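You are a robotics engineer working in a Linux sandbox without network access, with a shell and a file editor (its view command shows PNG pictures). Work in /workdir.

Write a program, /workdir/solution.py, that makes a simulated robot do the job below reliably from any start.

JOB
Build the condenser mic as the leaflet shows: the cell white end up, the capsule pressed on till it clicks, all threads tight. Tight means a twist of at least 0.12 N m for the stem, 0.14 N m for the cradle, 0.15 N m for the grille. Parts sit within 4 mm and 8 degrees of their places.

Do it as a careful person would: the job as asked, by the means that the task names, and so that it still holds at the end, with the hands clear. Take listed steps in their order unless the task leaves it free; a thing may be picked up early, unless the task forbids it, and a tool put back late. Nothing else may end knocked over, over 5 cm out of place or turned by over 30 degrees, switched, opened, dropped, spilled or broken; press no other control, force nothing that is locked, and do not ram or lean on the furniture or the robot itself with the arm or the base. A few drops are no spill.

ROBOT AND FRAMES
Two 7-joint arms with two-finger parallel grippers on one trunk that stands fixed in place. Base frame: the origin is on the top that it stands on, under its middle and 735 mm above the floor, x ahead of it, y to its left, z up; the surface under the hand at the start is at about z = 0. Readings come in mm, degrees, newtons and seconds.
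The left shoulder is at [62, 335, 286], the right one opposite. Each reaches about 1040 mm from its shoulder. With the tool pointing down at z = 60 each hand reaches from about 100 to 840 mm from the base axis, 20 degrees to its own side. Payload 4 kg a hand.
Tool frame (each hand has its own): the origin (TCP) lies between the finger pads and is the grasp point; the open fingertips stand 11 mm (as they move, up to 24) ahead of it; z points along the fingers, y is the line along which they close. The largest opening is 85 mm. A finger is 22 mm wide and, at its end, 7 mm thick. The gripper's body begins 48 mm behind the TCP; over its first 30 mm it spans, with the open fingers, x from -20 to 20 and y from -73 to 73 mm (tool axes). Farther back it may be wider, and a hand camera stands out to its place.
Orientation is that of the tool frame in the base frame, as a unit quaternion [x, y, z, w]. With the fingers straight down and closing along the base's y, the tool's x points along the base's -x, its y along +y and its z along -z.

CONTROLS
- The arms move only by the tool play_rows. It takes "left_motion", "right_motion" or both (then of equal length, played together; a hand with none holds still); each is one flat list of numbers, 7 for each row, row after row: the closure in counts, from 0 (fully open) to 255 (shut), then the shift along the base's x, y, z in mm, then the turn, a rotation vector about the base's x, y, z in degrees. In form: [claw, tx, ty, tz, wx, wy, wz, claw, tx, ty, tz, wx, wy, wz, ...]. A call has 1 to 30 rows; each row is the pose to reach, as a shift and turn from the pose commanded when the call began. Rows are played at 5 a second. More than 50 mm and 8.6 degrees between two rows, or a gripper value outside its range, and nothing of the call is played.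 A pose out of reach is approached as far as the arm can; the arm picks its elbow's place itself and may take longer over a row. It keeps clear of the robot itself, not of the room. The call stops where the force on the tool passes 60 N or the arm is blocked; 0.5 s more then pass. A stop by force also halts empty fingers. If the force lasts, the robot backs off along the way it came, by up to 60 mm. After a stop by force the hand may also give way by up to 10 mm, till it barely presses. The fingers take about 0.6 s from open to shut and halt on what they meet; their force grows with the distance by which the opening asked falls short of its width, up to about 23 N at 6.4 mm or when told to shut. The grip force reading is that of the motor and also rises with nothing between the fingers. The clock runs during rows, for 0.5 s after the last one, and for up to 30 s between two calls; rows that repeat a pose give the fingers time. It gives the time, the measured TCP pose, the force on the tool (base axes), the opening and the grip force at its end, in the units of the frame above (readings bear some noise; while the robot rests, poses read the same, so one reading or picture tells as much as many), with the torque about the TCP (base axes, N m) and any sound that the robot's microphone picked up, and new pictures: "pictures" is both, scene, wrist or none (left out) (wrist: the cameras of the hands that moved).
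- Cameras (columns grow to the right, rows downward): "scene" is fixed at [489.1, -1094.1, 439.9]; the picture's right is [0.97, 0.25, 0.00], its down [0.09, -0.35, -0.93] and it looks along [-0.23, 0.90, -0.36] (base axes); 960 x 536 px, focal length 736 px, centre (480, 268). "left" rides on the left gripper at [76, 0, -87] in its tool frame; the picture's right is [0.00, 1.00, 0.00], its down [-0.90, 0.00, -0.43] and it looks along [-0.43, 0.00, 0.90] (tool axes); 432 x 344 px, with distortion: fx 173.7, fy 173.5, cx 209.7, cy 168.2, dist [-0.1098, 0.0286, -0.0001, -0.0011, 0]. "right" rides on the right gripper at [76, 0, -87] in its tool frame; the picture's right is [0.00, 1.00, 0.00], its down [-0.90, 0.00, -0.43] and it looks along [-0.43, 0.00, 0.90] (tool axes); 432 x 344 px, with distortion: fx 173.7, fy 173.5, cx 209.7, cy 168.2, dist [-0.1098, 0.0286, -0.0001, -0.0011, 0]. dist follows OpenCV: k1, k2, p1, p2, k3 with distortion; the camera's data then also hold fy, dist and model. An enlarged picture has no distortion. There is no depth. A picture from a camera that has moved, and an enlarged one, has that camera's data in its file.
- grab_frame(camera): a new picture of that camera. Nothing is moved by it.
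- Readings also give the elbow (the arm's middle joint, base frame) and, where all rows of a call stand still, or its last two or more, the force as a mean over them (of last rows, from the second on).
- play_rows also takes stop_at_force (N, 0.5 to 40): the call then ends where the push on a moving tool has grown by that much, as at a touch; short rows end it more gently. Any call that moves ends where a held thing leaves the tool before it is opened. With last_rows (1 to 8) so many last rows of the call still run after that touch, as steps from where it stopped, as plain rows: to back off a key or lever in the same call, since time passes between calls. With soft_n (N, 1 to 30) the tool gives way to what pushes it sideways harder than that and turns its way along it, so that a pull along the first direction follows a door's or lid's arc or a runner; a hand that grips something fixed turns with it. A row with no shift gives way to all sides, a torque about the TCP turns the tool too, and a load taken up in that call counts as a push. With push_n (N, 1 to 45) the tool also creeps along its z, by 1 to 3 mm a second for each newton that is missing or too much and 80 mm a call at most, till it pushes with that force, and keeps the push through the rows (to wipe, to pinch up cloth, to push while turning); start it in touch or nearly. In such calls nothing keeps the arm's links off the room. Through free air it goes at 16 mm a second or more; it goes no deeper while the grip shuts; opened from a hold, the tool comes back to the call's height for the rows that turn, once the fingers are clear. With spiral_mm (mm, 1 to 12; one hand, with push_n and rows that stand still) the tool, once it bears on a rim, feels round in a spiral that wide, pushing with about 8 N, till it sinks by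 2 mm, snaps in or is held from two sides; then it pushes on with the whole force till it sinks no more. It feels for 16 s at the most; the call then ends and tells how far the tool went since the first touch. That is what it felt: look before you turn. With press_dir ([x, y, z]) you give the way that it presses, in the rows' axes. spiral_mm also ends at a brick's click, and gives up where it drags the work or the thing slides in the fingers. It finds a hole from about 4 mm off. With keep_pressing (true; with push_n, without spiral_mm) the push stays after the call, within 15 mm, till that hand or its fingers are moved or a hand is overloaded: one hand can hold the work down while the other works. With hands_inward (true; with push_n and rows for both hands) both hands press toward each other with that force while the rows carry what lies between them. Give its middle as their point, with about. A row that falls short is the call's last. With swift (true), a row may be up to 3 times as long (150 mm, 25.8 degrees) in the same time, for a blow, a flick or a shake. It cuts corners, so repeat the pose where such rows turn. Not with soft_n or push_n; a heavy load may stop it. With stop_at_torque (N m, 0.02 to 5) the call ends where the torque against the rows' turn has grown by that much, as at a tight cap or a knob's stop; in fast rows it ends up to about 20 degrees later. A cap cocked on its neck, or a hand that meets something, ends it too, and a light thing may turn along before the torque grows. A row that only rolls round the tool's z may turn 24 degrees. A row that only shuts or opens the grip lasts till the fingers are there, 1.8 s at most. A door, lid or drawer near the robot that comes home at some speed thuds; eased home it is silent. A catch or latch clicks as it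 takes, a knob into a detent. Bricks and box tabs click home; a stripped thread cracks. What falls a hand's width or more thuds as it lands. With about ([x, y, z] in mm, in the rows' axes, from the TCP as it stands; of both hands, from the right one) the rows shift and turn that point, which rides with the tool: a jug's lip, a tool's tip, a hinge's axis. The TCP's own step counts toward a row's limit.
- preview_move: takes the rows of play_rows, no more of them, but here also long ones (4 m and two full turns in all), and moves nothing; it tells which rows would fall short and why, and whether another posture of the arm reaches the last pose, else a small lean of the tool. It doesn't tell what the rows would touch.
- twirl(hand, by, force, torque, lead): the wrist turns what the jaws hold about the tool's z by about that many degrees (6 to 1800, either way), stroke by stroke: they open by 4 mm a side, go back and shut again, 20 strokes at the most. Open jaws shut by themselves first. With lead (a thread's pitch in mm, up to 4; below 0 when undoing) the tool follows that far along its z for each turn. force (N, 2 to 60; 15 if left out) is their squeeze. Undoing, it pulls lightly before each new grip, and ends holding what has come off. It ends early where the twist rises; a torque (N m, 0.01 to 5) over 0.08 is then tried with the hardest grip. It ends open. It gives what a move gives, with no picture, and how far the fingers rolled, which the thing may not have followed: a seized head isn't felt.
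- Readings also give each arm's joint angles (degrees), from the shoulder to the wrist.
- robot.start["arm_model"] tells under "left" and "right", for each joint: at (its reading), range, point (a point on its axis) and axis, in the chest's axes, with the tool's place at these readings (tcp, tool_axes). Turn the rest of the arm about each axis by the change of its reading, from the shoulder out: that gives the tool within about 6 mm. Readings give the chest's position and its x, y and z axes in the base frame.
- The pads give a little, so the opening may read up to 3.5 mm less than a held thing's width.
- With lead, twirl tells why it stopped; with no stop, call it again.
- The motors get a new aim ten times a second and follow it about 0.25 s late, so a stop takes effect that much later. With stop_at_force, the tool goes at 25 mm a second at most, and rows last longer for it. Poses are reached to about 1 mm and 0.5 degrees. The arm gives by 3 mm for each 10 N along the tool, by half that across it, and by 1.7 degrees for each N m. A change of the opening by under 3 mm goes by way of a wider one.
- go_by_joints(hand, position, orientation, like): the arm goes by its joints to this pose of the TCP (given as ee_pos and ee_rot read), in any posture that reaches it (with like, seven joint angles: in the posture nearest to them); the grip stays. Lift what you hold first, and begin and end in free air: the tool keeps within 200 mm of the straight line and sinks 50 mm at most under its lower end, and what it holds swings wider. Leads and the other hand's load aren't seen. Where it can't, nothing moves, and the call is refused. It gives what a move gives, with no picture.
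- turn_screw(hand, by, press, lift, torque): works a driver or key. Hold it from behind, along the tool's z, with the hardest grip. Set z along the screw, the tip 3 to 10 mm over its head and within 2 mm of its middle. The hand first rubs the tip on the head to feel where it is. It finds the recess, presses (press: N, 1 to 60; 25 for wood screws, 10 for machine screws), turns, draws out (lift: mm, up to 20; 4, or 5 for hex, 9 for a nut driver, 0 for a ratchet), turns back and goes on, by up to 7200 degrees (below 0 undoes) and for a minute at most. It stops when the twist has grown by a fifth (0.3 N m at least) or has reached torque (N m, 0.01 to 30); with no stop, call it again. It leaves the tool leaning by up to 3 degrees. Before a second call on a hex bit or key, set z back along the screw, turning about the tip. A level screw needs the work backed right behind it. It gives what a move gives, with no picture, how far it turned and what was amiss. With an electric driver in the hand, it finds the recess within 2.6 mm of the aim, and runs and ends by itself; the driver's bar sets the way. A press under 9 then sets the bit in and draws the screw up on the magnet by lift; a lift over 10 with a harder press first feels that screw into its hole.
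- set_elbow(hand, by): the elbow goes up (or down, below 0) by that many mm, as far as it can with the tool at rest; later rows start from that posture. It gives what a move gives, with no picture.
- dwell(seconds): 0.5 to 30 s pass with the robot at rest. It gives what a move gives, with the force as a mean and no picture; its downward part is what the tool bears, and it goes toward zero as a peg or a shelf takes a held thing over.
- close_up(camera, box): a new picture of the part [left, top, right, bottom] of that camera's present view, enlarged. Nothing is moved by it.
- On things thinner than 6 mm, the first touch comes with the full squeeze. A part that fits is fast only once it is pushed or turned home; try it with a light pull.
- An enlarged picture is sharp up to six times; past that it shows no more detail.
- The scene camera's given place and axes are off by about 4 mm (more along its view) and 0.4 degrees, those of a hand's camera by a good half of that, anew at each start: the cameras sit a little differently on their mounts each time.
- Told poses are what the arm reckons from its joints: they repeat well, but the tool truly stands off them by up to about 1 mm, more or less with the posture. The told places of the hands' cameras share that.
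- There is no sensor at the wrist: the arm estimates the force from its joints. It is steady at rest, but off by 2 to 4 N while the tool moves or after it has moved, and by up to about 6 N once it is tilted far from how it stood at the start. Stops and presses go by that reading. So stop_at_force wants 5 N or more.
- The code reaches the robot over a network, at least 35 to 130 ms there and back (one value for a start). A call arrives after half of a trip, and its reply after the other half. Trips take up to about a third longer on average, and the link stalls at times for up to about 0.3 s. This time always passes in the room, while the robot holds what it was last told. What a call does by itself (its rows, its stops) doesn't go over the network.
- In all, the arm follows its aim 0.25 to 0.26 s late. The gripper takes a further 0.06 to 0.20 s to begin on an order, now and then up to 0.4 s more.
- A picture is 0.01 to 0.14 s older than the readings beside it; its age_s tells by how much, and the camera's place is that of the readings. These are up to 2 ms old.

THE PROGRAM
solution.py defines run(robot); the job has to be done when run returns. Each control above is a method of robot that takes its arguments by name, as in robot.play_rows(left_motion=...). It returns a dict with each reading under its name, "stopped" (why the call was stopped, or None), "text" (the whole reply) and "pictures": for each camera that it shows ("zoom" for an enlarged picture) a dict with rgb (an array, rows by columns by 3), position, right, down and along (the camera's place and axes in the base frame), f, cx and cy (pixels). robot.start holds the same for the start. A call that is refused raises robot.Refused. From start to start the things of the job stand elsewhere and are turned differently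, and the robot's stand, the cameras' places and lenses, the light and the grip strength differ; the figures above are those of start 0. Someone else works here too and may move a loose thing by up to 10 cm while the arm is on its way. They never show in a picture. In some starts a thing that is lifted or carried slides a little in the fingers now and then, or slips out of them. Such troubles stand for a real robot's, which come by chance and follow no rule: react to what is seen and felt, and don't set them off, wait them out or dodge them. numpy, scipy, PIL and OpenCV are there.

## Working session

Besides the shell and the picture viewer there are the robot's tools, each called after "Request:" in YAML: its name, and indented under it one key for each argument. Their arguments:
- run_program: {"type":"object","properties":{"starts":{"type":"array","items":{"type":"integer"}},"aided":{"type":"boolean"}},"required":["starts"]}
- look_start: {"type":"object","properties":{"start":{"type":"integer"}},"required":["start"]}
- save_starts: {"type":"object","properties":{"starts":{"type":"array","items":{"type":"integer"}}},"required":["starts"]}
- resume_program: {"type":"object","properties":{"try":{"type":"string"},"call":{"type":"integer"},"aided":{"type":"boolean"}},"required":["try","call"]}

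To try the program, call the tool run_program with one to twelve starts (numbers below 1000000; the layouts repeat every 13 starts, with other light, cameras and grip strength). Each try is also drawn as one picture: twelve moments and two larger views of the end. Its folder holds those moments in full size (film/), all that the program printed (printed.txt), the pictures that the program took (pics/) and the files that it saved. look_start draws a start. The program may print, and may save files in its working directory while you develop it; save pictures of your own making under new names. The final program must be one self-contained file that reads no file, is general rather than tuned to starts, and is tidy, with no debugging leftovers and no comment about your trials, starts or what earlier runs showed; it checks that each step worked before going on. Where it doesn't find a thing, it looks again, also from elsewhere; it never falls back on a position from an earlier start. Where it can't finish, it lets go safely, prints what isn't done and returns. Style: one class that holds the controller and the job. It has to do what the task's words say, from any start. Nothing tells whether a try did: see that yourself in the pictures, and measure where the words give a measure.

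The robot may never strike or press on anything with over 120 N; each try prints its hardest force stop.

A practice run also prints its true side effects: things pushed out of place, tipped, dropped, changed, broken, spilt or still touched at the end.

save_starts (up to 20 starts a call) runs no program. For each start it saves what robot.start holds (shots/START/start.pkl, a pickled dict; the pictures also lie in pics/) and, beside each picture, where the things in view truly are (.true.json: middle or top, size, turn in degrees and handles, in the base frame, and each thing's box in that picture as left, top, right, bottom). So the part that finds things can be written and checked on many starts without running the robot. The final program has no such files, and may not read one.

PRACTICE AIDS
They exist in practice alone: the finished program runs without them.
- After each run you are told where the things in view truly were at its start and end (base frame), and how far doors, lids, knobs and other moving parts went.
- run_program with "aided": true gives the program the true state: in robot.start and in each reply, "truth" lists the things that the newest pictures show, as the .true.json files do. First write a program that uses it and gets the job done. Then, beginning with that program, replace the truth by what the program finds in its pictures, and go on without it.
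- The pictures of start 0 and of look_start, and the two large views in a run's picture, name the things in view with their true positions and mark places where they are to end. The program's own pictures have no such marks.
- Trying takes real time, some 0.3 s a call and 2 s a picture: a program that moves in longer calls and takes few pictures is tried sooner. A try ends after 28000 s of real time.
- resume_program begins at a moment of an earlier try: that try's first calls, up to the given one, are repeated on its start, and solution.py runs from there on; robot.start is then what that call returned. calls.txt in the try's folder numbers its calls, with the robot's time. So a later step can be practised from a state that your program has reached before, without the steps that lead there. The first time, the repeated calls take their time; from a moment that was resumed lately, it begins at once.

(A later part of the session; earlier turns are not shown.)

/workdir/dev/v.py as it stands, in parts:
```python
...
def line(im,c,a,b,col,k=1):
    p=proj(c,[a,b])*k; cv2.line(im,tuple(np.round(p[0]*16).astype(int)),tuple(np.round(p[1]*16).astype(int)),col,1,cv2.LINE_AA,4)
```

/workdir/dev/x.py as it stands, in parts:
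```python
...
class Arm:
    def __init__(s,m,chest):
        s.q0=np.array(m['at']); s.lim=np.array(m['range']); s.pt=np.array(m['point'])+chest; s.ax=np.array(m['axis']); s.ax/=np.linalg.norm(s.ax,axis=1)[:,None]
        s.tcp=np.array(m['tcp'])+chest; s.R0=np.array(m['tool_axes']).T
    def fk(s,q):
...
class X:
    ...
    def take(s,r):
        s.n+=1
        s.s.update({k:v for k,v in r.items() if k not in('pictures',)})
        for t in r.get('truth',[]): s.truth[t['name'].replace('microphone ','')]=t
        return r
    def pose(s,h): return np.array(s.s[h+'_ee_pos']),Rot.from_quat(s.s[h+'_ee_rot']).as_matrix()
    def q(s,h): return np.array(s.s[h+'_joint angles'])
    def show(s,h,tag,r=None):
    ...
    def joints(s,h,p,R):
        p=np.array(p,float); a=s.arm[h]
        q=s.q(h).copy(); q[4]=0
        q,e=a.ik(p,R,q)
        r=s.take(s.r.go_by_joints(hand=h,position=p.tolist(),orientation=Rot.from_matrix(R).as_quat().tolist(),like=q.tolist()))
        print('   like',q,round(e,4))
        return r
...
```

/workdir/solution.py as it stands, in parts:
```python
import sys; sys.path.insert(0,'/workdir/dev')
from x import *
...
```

View /workdir/pics/a.png

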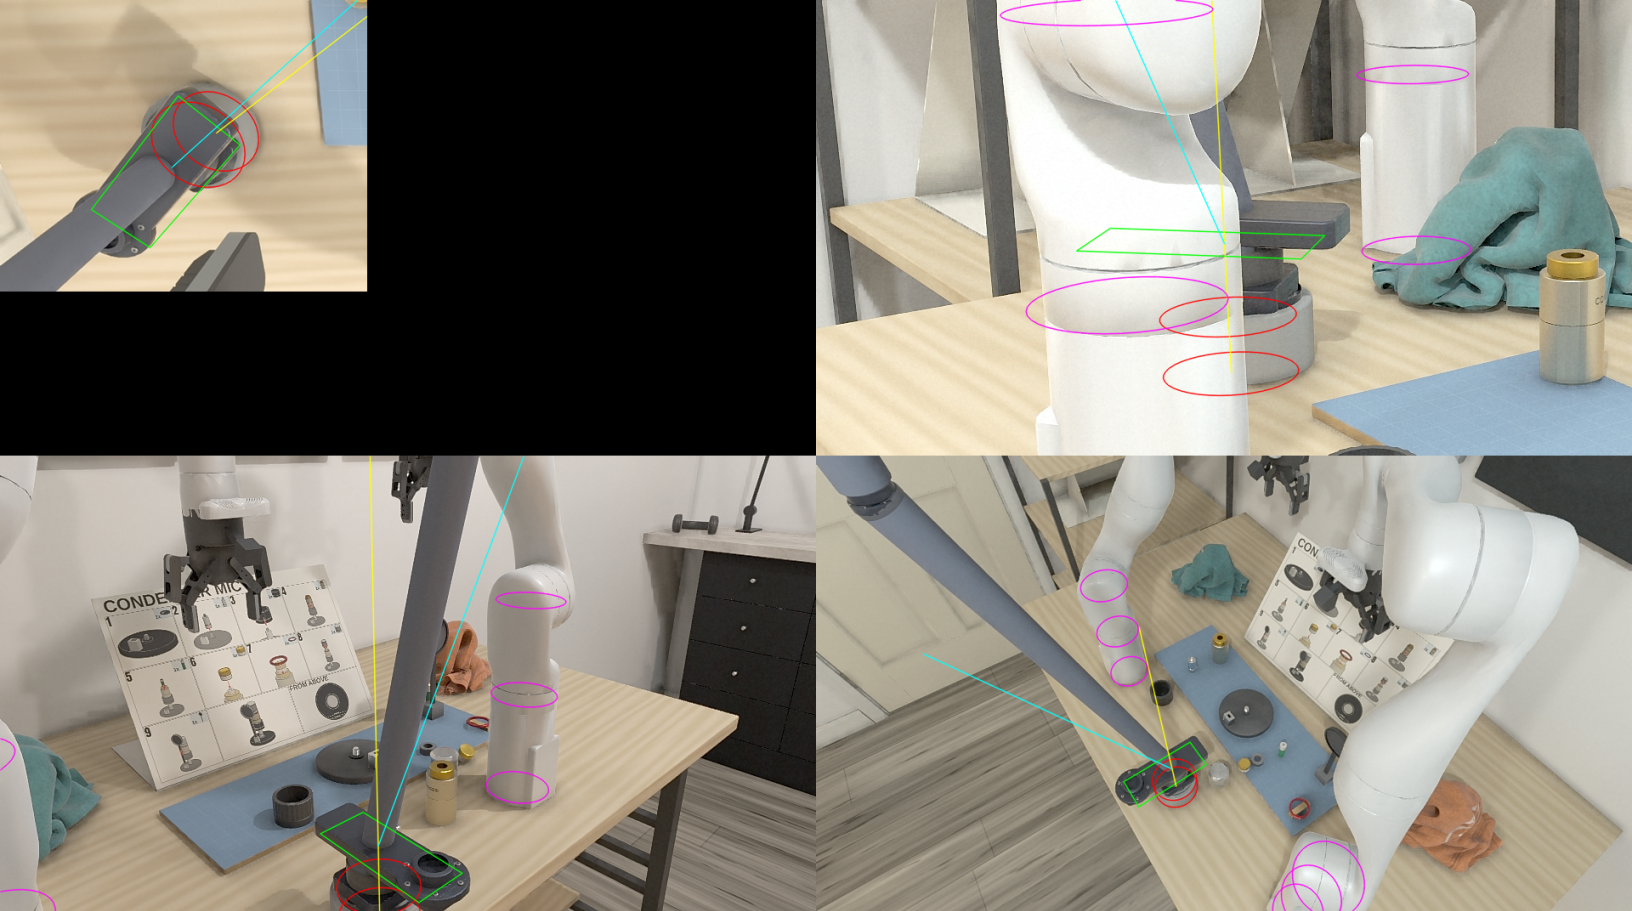

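```bash
cd /workdir
mkdir -p dev/src; cat > dev/build.sh <<'E'
#!/bin/bash
cd /workdir/dev; cat src/*.py > mic.py; python3 -c "import mic"
E
chmod +x dev/build.sh
cat > dev/src/10_head.py <<'E'
"""Builds the condenser microphone that the leaflet shows.

One hand does the assembly and finds everything with its own camera: the known shapes of the
parts are fitted to the edges and colours in its pictures. A part that lies, leans or can't be
taken from straight above is first stood up on a free spot. The other hand fetches what the first
can't reach and holds the body while the grille is tightened.

Lengths are in mm, angles in degrees, forces in N, twists in N m.
"""
import heapq
from types import SimpleNamespace as Record

import cv2
import numpy as np
from scipy import ndimage
from scipy.spatial.transform import Rotation

HANDS = ("left", "right")
UP = np.array([0.0, 0.0, 1.0])
OPEN = 85.1

E
cat > dev/src/20_kit.py <<'E'
# ---------------------------------------------------------------------------------------------
# The kit. A round thing is an outline of (radius, height, finish up to the next corner), from the
# middle of its underside round to the middle of its top.
# ---------------------------------------------------------------------------------------------
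OUTLINES = {
    "stem": [(0, 12, "hole"), (4.8, 12, "hole"), (4.8, 0, "steel"), (10.4, 0, "steel"),
             (10.4, 12, "steel"), (9.4, 12, "steel"), (9.4, 40, "steel"), (3.8, 40, "steel"),
             (3.8, 49, "steel"), (0, 49, None)],
    "cradle": [(4, 11, "hole"), (4, 0, "black"), (26.8, 0, "black"), (26.8, 36, "black"),
               (21.5, 36, "black"), (21.5, 11, "black"), (4, 11, None)],
    "body": [(0, 0, "brass"), (21, 0, "brass"), (21, 70, "brass"), (16.5, 70, "gold"),
             (16.5, 81, "gold"), (7.6, 81, "hole"), (7.6, 40, "hole"), (0, 40, None)],
    "cell": [(0, 0, "steel"), (7.1, 0, "green"), (7.1, 36, "white"), (7.1, 49.5, "white"),
             (0, 49.5, None)],
    "capsule": [(0, 10, "hole"), (7.5, 10, "hole"), (7.5, 0, "white"), (12.5, 0, "white"),
                (12.5, 9.5, "gold"), (12.9, 9.5, "gold"), (12.9, 19, "gold"), (0, 19, None)],
    "ring": [(17, 0, "red"), (21.4, 0, "red"), (21.4, 4, "red"), (17, 4, "red"), (17, 0, None)],
    "grille": [(0, 40, "hole"), (16.8, 40, "hole"), (16.8, 0, "steel"), (21.3, 0, "steel"),
               (21.3, 9, "steel"), (20.8, 9, "mesh"), (20.8, 45, "steel"), (17.5, 48.5, "steel"),
               (0, 49, None)],
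    "foot": [(0, 0, "black"), (64, 0, "black"), (64, 14, "black"), (12, 14, "black"),
             (12, 18, "black"), (4.7, 18, "steel"), (4.7, 30, "steel"), (0, 30, None)],
}
BOARD_HALF = np.array([280.0, 90.0])
BOARD_TOP = 9.0
WALL = 430.0  # nothing reaches farther behind the board's middle line than this

E
cat > dev/src/30_geometry.py <<'E'
# ---------------------------------------------------------------------------------------------
# Geometry
# ---------------------------------------------------------------------------------------------
def norm(v):
    return np.linalg.norm(v, axis=-1)


def unit(v):
    v = np.asarray(v, float)
    return v / np.maximum(norm(v), 1e-9)[..., None]


def turn(vector):
    """The matrix of a rotation vector in degrees (or of a stack of them)."""
    return Rotation.from_rotvec(np.array(vector, float), degrees=True).as_matrix()


def turn_between(start, end):
    """The rotation vector that takes the axes `start` to the axes `end`."""
    return Rotation.from_matrix(end @ start.T).as_rotvec(degrees=True)


def angle_between(a, b):
    return np.degrees(np.arccos(np.clip(np.sum(unit(a) * unit(b), -1), -1, 1)))


def heading(angle):
    a = np.radians(angle)
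    return np.stack([np.cos(a), np.sin(a), 0 * a], -1)


def axes_along(z):
    """Some axes (as columns) whose third is z."""
    z = unit(z)
    helper = np.where(np.abs(z[..., :1]) < 0.9, [1.0, 0, 0], [0, 1.0, 0])
    y = unit(np.cross(z, helper))
    return np.stack([np.cross(y, z), y, z], -1)


def fingers_down(yaw):
    """Tool axes with the fingers down and the camera's side toward the heading `yaw`."""
    x = heading(np.asarray(yaw, float))
    z = np.broadcast_to(-UP, x.shape)
    return np.stack([x, np.cross(z, x), z], -1)


def box(centre, axes, half):
    return Record(round=False, centre=np.asarray(centre, float), axes=axes, half=np.array(half))


def rod(start, end, radius):
    start, end = np.asarray(start, float), np.asarray(end, float)
    return Record(round=True, centre=(start + end) / 2, axes=axes_along(end - start),
                  half=np.array([radius, radius, norm(end - start) / 2]))


def distance(solid, points):
    """Signed distance of points from a box or a rod."""
    local = (points - solid.centre) @ solid.axes
    if solid.round:
        excess = np.stack([np.hypot(local[..., 0], local[..., 1]), np.abs(local[..., 2])], -1)
        excess -= solid.half[1:]
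    else:
        excess = np.abs(local) - solid.half
    return norm(np.maximum(excess, 0)) + np.minimum(excess.max(-1), 0)


def gap(solids, points, radii):
    """The least gap between the solids and a cloud of balls (last axis), for each cloud."""
    least = np.full(points.shape[:-2], 1e3)
    if least.size:
        flat = points.reshape(-1, 3)
        low, high = flat.min(0) - 120, flat.max(0) + 120
        for solid in solids:
            reach = np.abs(solid.axes) @ solid.half
            if np.all(solid.centre + reach > low) and np.all(solid.centre - reach < high):
                least = np.minimum(least, (distance(solid, points) - radii).min(-1))
    return least


def placed(points, position, axes):
    """Points given in a frame, for a pose of that frame or a stack of poses."""
    return np.asarray(position)[..., None, :] + points @ np.swapaxes(axes, -1, -2)


def tip_reach(opening):
    """How far the fingertips stand ahead of the TCP."""
    return np.sqrt(57.15 ** 2 - (opening / 2 - 5.5) ** 2) - 32.8


def hand_balls(opening):
    """The gripper, its camera and the wrist as balls in the tool frame: x, y, z, radius."""
    y, tip = opening / 2, tip_reach(opening)
    finger = [(x, y + dy, tip, 0) for x in (-11, 0, 11) for dy in (0, 7)]
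    finger += [(x, y + 3.5, tip - back, 3.5) for x in (-7.5, 0, 7.5) for back in (4, 11, 19, 28)]
    finger += [(x, y + 7, tip - back, 6.5) for x in (-5, 5) for back in (11, 20, 29, 37)]
    finger += [(x, y + dy, tip - back, 9) for x in (-6, 6) for dy, back in ((9, 44), (18, 47))]
    for t in (0, 0.33, 0.67, 1):
        outer = np.interp(t, (0, 1), (y + 26, 57)), np.interp(t, (0, 1), (tip - 50, -62 - 0.6 * y))
        inner = np.interp(t, (0, 1), (y + 7, 13)), np.interp(t, (0, 1), (tip - 44, -75))
        finger += [(x, *outer, 10) for x in (-6, 6)] + [(x, *inner, 7) for x in (-13, 13)]
    side = finger + [(0, 8, -68, 20), (0, 22, -86, 23), (-42, 7, -95, 16), (-42, 7, -111, 16),
                     (80, 6, -100, 22), (58, 28, -151, 23)]
    middle = [(50, 0, -118, 12), (58, 0, -151, 23), (0, 0, -125, 41), (0, 0, -155, 45)]
    middle += [(0, 0, z, 50) for z in (-190, -230, -270, -310)]
    return np.vstack([side, np.array(side) * [1, -1, 1, 1], middle])


# ---------------------------------------------------------------------------------------------
# The arms
# ---------------------------------------------------------------------------------------------
def arm_from(model, chest, chest_axes):
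    """An arm's joints and tool in the base frame, restated for all joints at zero."""
    arm = Record(points=np.array(model["point"]) @ chest_axes + chest,
                 axes=unit(np.array(model["axis"]) @ chest_axes),
                 tcp=np.array(model["tcp"]) @ chest_axes + chest,
                 tool=(np.array(model["tool_axes"]) @ chest_axes).T,
                 limits=np.array(model["range"]))
    arm.tcp, arm.tool, arm.points, arm.axes = forward(arm, -np.array(model["at"]))
    arm.signs = np.sign([arm.axes[i, 1 if i % 2 else 2] for i in range(7)])
    arm.shoulder = np.append(arm.points[0, :2], arm.points[1, 2])
    arm.lengths = np.diff([arm.points[1, 2], arm.points[3, 2], arm.points[5, 2], arm.tcp[2]])
    return arm


def forward(arm, angles):
    """TCP, tool axes, joint places and joint axes for a posture or a stack of postures."""
    angles = np.asarray(angles, float)
    rotation = np.broadcast_to(np.eye(3), angles.shape[:-1] + (3, 3))
    shift = np.zeros(angles.shape[:-1] + (3,))
    points, axes = [], []
    for i, (point, axis) in enumerate(zip(arm.points, arm.axes)):
        points.append(rotation @ point + shift)
        axes.append(rotation @ axis)
        rotation = rotation @ turn(angles[..., i, None] * axis)
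        shift = points[-1] - rotation @ point
    return rotation @ arm.tcp + shift, rotation @ arm.tool, np.stack(points, -2), np.stack(axes, -2)


def inverse(arm, positions, axes, flipped=False):
    """Elbow-up postures for a stack of tool poses, and how far each stays from the joints' ends."""
    upper, fore, hand = arm.lengths
    aim = np.array(positions, float)
    for _ in range(2):
        wrist = aim - hand * axes[:, :, 2] - arm.shoulder
        span = norm(wrist)
        bend = np.arccos(np.clip((span ** 2 - upper ** 2 - fore ** 2) / (2 * upper * fore), -1, 1))
        swing = np.arctan2(wrist[:, 1], wrist[:, 0])
        lean = (np.arctan2(norm(wrist[:, :2]), wrist[:, 2])
                - np.arctan2(fore * np.sin(bend), upper + fore * np.cos(bend)))
        forearm = Rotation.from_euler("ZY", np.c_[swing, lean + bend]).as_matrix()
        rest = np.swapaxes(forearm, 1, 2) @ axes @ arm.tool.T
        way = -1 if flipped else 1
        roll = np.arctan2(way * rest[:, 1, 2], way * rest[:, 0, 2])
        pitch = way * np.arccos(np.clip(rest[:, 2, 2], -1, 1))
        twist = np.arctan2(way * rest[:, 2, 1], -way * rest[:, 2, 0])
        angles = np.degrees(np.c_[swing, lean, 0 * lean, bend, roll, pitch, twist]) * arm.signs
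        aim += np.clip(positions - forward(arm, angles)[0], -20, 20)
    room = np.minimum(angles - arm.limits[:, 0], arm.limits[:, 1] - angles)
    return angles, (room - [10, 8, 0, 3, 15, 6, 20] - [0, 0, 0, 12, 0, 0, 0]
                    * (angles < 60)).min(1)


def link_balls(points):
    """Centres of balls along the upper arm and the forearm, from the joints' places."""
    t = np.linspace(0, 1, 7)[:, None]
    shoulder, elbow, wrist = (points[..., i, None, :] for i in (1, 3, 5))
    return np.concatenate([shoulder + t[2:] * (elbow - shoulder), elbow + t[1:] * (wrist - elbow)], -2)


TRUNK = [rod((0, 0, 0), (0, 0, 90), 50), box((-29, 0, 96), np.eye(3), (98, 36, 13)),
         rod((-15, 0, 100), (-245, 0, 1100), 30)]
LINK_RADIUS = 55.0


E
cat > dev/src/50_motion.py <<'E'
class Setback(Exception):
    """A step went wrong in a way that a fresh look and another attempt may mend."""


class MicBuilder:
    """Controls the robot and does the job."""

    def __init__(self, robot):
        self.robot = robot
        self.state = dict(robot.start)
        chest, chest_axes = np.array(self.state["chest position"]), np.array(self.state["chest axes"])
        self.arms = {h: arm_from(robot.start["arm_model"][h], chest, chest_axes) for h in HANDS}
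        self.aim = {h: self.pose(h) for h in HANDS}  # the commanded poses
        self.width = dict.fromkeys(HANDS, OPEN)  # the commanded openings
        self.load = dict.fromkeys(HANDS)  # what each hand holds, in its tool frame
        self.mount = {h: np.zeros(6) for h in HANDS}  # shift and turn of each camera on its mount
        self.random = np.random.default_rng(1)
        self.main = self.helper = self.board = None
        self.things = {}  # the kit's parts by name, as last seen
        self.clutter = []  # solids for all else in the room
        self.sounds = []

    # -----------------------------------------------------------------------------------------
    # Readings and plain moves
    # -----------------------------------------------------------------------------------------
    def call(self, control, **arguments):
        reply = getattr(self.robot, control)(**arguments)
        self.state.update(reply)
        self.sounds += [line for line in reply["text"].splitlines() if line.startswith("heard")]
        return reply

    def pose(self, hand):
        return (np.array(self.state[hand + "_ee_pos"]),
                Rotation.from_quat(self.state[hand + "_ee_rot"]).as_matrix())

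    def posture(self, hand):
        return np.array(self.state[hand + "_joint angles"])

    def opening(self, hand):
        return self.state[hand + "_opening"]

    def force(self, hand):
        return np.array(self.state[hand + "_wrist_force"])

    def shift(self, hand, by=(0, 0, 0), roll=(0, 0, 0), step=35.0, turn_step=8.0, rows=1, **options):
        """Shifts and turns the tool along a straight line. Tells whether it went all the way."""
        by, roll = np.array(by, float), np.array(roll, float)
        count = max(rows, int(np.ceil(max(norm(by) / step, norm(roll) / turn_step))))
        claw = float(np.clip(3 * (OPEN - self.width[hand]), 0, 255))
        while count:
            now = min(count, 30)
            part_by, part_roll = by * now / count, roll * now / count
            motion = [float(value) for t in np.arange(1, now + 1) / now
                      for value in (claw, *(t * part_by), *(t * part_roll))]
            reply = self.call("play_rows", pictures="none", **{hand + "_motion": motion}, **options)
            if reply["stopped"] or "out of reach" in reply["text"] or "push_n" in options:
                self.aim[hand] = self.pose(hand)
                return "push_n" in options and not reply["stopped"]
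            position, axes = self.aim[hand]
            self.aim[hand] = position + part_by, turn(part_roll) @ axes
            by, roll, count = by - part_by, roll - part_roll, count - now
        return True

    def glide(self, hand, position, axes=None, **options):
        """Goes straight to a pose. Tells whether it got there."""
        start, start_axes = self.aim[hand]
        roll = (0, 0, 0) if axes is None else turn_between(start_axes, axes)
        return self.shift(hand, position - start, roll, **options)

    def settle(self, hand, position, axes):
        """Goes to a pose nearby in free air and takes out what the arm lags behind its aim."""
        self.glide(hand, position, axes, step=15)
        for _ in range(3):
            here, here_axes = self.pose(hand)
            roll = turn_between(here_axes, axes)
            if norm(position - here) < 0.3 and norm(roll) < 0.25:
                break
            self.shift(hand, np.clip(position - here, -2, 2), np.clip(roll, -1, 1))

    def grip(self, hand, width):
        self.width[hand] = float(np.clip(width, 0, OPEN))
        self.shift(hand)

    # -----------------------------------------------------------------------------------------
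    # What is in the way
    # -----------------------------------------------------------------------------------------
    def on_board(self, x, y, z=BOARD_TOP):
        """A point given along and across the board, with y toward the leaflet."""
        return self.board.centre + self.board.axes @ (x, y, z)

    def ground(self, points):
        """The height of the table or the board under points."""
        local = np.abs((points - self.board.centre) @ self.board.axes)[..., :2]
        return np.where(np.all(local < BOARD_HALF, -1), BOARD_TOP, 0.0)

    def floor(self):
        return [box((0, 0, -500), np.eye(3), (3000, 3000, 500)),
                box(self.board.centre, self.board.axes, (*BOARD_HALF, BOARD_TOP))]

    def arm_solids(self, hand, posture=None):
        position, axes, points, _ = forward(
            self.arms[hand], self.posture(hand) if posture is None else posture)
        return [rod(points[1], points[3] + 50 * unit(points[3] - points[1]), LINK_RADIUS),
                rod(points[3], points[5] + 50 * unit(points[5] - points[3]), LINK_RADIUS),
                rod(points[5], position - 140 * axes[:, 2], LINK_RADIUS),
                box(position + axes @ (22, 0, -72), axes, (78, 75, 98))]

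    def robot_solids(self):
        return TRUNK + [rod(arm.shoulder * (1, 1, 0), arm.shoulder + 50 * UP, 52)
                        for arm in self.arms.values()]

    def obstacles(self, hand, without=(), other_arm=True):
        """All that the hand must keep clear of, but for the table and the board."""
        solids = self.robot_solids() + self.clutter
        solids.append(box(self.on_board(0, WALL + 500), self.board.axes, (3000, 500, 3000)))
        for name, thing in self.things.items():
            if name not in without:
                solids += solids_of(thing)
        if other_arm:
            solids += self.arm_solids(HANDS[hand == "left"])
        return solids

    def carried_balls(self, hand, opening=None):
        balls = hand_balls(self.opening(hand) if opening is None else opening)
        return np.vstack([balls, balls_of(self.load[hand])]) if self.load[hand] else balls

    def postures_gap(self, hand, postures, solids, balls):
        """The least gap of the whole arm from the solids, and of the hand from its upper arm."""
        position, axes, points, _ = forward(self.arms[hand], postures)
        cloud = placed(balls[:, :3], position, axes)
        shoulder, upper = points[:, 1, None], (points[:, 3] - points[:, 1])[:, None]
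        along = np.clip(np.sum((cloud - shoulder) * upper, -1) / np.sum(upper ** 2, -1), 0, 1)
        own = (norm(cloud - shoulder - along[..., None] * upper) - balls[:, 3]).min(1) - 45
        return np.minimum.reduce([own, gap(solids, cloud, balls[:, 3]),
                                  gap(solids, link_balls(points), LINK_RADIUS)])

    def postures_for(self, hand, positions, axes):
        """For a stack of poses: the better of the wrist's two postures, and its room to the ends."""
        plain, plain_room = inverse(self.arms[hand], positions, axes)
        other, other_room = inverse(self.arms[hand], positions, axes, flipped=True)
        flip = (plain_room < 0) & (other_room > plain_room) | (
            (np.abs(plain[:, 4]) > 110) & (other_room > 0))
        return np.where(flip[:, None], other, plain), np.where(flip, other_room, plain_room)

    # -----------------------------------------------------------------------------------------
    # Long moves
    # -----------------------------------------------------------------------------------------
    def route(self, hand, goal):
        """Postures that lead to `goal` by straight runs of the joints, clear of everything."""
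        arm, start = self.arms[hand], self.posture(hand)
        solids, balls = self.floor() + self.obstacles(hand), self.carried_balls(hand)
        ends = np.array([start, goal])
        end_gaps = self.postures_gap(hand, ends, solids, balls)

        def is_clear(a, b):
            count = int(np.abs(nodes[a] - nodes[b]).max() / 3) + 3
            run = np.linspace(nodes[a], nodes[b], count)
            wanted = 30.0
            for end, end_gap in zip(ends, end_gaps):
                wanted = np.minimum(wanted, end_gap - 3 + 0.7 * np.abs(run - end).max(1))
            return np.all(self.postures_gap(hand, run, solids, balls) > wanted)

        nodes = ends
        for extra in (0, 40, 150):
            blend = self.random.random((extra, 7)) * 0.5 + self.random.choice([0, 0.25, 0.5], (extra, 1))
            more = start + blend * (goal - start) + self.random.normal(size=(extra, 7)) * (12, 12, 0, 18, 5, 18, 0)
            more[:, 1] -= self.random.random(extra) * 25
            nodes = np.vstack([nodes, np.clip(more, arm.limits[:, 0] + 8, arm.limits[:, 1] - 8)])
            nodes = np.vstack([ends, nodes[2:][self.postures_gap(hand, nodes, solids, balls)[2:] > 35]])
            cost = norm(nodes[:, None] - nodes) + 40
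            queue, reached = [(cost[0, 1], 0.0, (0,))], set()
            while queue:
                _, so_far, path = heapq.heappop(queue)
                last = path[-1]
                if last in reached or (last and not is_clear(path[-2], last)):
                    continue
                if last == 1:
                    return nodes[list(path)]
                reached.add(last)
                for n in set(range(len(nodes))) - reached:
                    total = so_far + cost[last, n]
                    heapq.heappush(queue, (total + (n != 1) * cost[n, 1], total, path + (n,)))
        raise Setback(f"no clear way for the {hand} arm")

    def travel(self, hand, goal, pose=None):
        """Takes the arm to a posture (and exactly to `pose`, if given) by its joints."""
        arm, route, stops = self.arms[hand], self.route(hand, goal), []
        for a, b in zip(route, route[1:]):
            track = forward(arm, np.linspace(a, b, 9))[0]
            off_line = track - np.linspace(track[0], track[-1], 9)
            bulge = max(norm(off_line).max() / 100, (track[[0, -1], 2].min() - track[:, 2].min()) / 20)
            stops += list(np.linspace(a, b, int(np.ceil(np.sqrt(max(bulge, 1)))) + 1)[1:])
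        for i, stop in enumerate(stops):
            position, axes = pose if pose and i == len(stops) - 1 else forward(arm, stop)[:2]
            try:
                reply = self.call("go_by_joints", hand=hand, position=position.tolist(), like=stop.tolist(),
                                  orientation=Rotation.from_matrix(axes).as_quat().tolist())
            except self.robot.Refused as refusal:
                raise Setback(f"the {hand} arm can't go there: {refusal}") from None
            self.aim[hand] = (position, axes)
            if reply["stopped"]:
                self.aim[hand] = self.pose(hand)
                raise Setback(f"the {hand} arm was stopped on its way: {reply['stopped']}")

    def travel_to(self, hand, positions, axes, penalty=0.0):
        """Goes to the handiest of some poses, and tells which."""
        positions = np.broadcast_to(positions, (len(axes), 3))
        postures, room = self.postures_for(hand, positions, axes)
        solids = self.floor() + self.obstacles(hand)
        free = self.postures_gap(hand, postures, solids, self.carried_balls(hand))
        cost = np.abs(postures - self.posture(hand)).max(1) + 3 * np.maximum(35 - free, 0) + penalty
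        usable = [i for i in np.argsort(cost) if room[i] > 0 and free[i] > 8]
        if not usable:
            raise Setback(f"the {hand} arm finds no clear pose")
        best = usable[0]
        self.travel(hand, postures[best], (positions[best].copy(), axes[best]))
        return best

    def park(self, hand):
        """Stands the arm up, out of the other's way."""
        arm, posture = self.arms[hand], self.posture(hand)
        if self.pose(hand)[0][2] < 1000:
            toward = self.board.centre - arm.shoulder
            swing = np.degrees(np.arctan2(toward[1], toward[0]))
            upright = np.array([swing, -5, 0, 35, 0, 15, 0]) * arm.signs
            upright[6] = np.clip(posture[6], -120, 120)
            self.travel(hand, upright)

E
cat > dev/src/40_shapes.py <<'E'
def solids_of(thing):
    o = np.array([c[:2] for c in OUTLINES[thing.name]])
    if thing.name == "foot":
        return [rod(thing.base, thing.base + 14 * UP, 64), rod(thing.base, thing.base + 40 * UP, 12)]
    return [rod(thing.base, thing.base + o[:, 1].max() * thing.axis, o[:, 0].max())]


def balls_of(thing):
    pass


E
dev/build.sh; cat > dev/t.py <<'E'
"""offline helpers"""
import sys,json,pickle,glob,time; sys.path.insert(0,'/workdir/dev')
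import numpy as np, cv2
from PIL import Image
from x import sheet
import mic
from mic import *
np.set_printoptions(precision=2,suppress=True,linewidth=170)
NAME={'trim ring':'ring','pop filter':'filter'}
def short(n): n=n.replace('microphone ',''); return NAME.get(n,n)
def truth(s):
    T={}
    for c in ['scene','left','right']:
        for t in json.load(open(f'/workdir/shots/{s%13}/pics/000_{c}.true.json'))['things']: T.setdefault(short(t['name']),t)
    return T
def seed_world(m,T):
    b=T['board']; m.board=Record(centre=np.array(b['centre'])*[1,1,0],axes=turn([0,0,b['yaw']]))
    m.main,m.helper='right','left'
    l=T['leaflet']; m.clutter=[box(l['centre'],turn([0,0,l['yaw']])@turn([-28,0,0]),(210,30,150)), rod(np.array(T['filter']['centre'])*[1,1,0],np.array(T['filter']['centre'])*[1,1,0]+[0,0,200],36)]
class Fake:
    class Refused(Exception): pass
    def __init__(s,n): s.start=pickle.load(open(f'/workdir/shots/{n}/start.pkl','rb'))
    def go_by_joints(s,hand,position,orientation,like):
        print('   go',hand,np.round(position),np.round(like))
        return {'stopped':None,'text':'',hand+'_ee_pos':position,hand+'_ee_rot':orientation,hand+'_joint angles':like}
E
python3 - <<'E'
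import sys; sys.path.insert(0,'/workdir/dev')
from t import *
for s in (0,4,6,7):
    m=MicBuilder(Fake(s)); seed_world(m,truth(s)); t=time.time()
    for h in HANDS:
        p,R=m.pose(h); print(forward(m.arms[h],m.posture(h))[0]-p, m.arms[h].lengths, m.postures_for(h,p[None],R[None]))
    m.park('left')
    yaw=truth(s)['board']['yaw']
    for x in (220,0,-220): m.travel_to('right',m.on_board(x,-30,340),fingers_down([yaw-90]))
    print(time.time()-t)
print(forward(m.arms['right'],[20,23,1,133,0,24,-154])[0],'335.8,-230.2,74.3', forward(m.arms['left'],[64, 48, 1, 50, 0, 82, -109])[0],'335.9,-230.7,207.5')
E
```

```text
[ 0.18 -0.2  -0.  ] [420.73 314.38 309.5 ] (array([[ 40.61,  30.41,   0.  ,  56.01,  -0.01,  93.42, 139.39]]), array([15.61]))
[ 0.45  0.2  -0.2 ] [420.8  314.35 309.5 ] (array([[ -25.12,    3.72,   -0.  ,   94.11,   -0.06,   82.07, -154.99]]), array([0.01]))
   go left [ 278. -167.  838.] [ 49.  -0. -19.  51.   4.  51. 122.]
   go left [ 209.   25. 1196.] [ 64.  -5.   0.  35.   0.  15. 120.]
   go right [ 470. -407.  340.] [ -11.   15.   -0.   83.   -0.   82. -124.]
   go right [ 315. -251.  340.] [  17.   -6.    0.  106.   -0.   80. -152.]Traceback (most recent call last):
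  File "<stdin>", line 9, in <module>
  File "/workdir/dev/mic.py", line 448, in travel_to
    raise Setback(f"the {hand} arm finds no clear pose")
mic.Setback: the right arm finds no clear pose
```

```bash
cd /workdir; ls; ls dev dev/src; wc -l dev/src/*
```

```text
dev
pics
runs
shots
solution.py
start0
dev:
__pycache__
build.sh
mic.py
src
t.py
v.py
x.py

dev/src:
10_head.py
20_kit.py
30_geometry.py
40_shapes.py
50_motion.py
   21 dev/src/10_head.py
   27 dev/src/20_kit.py
  175 dev/src/30_geometry.py
   11 dev/src/40_shapes.py
  228 dev/src/50_motion.py
  462 total
```

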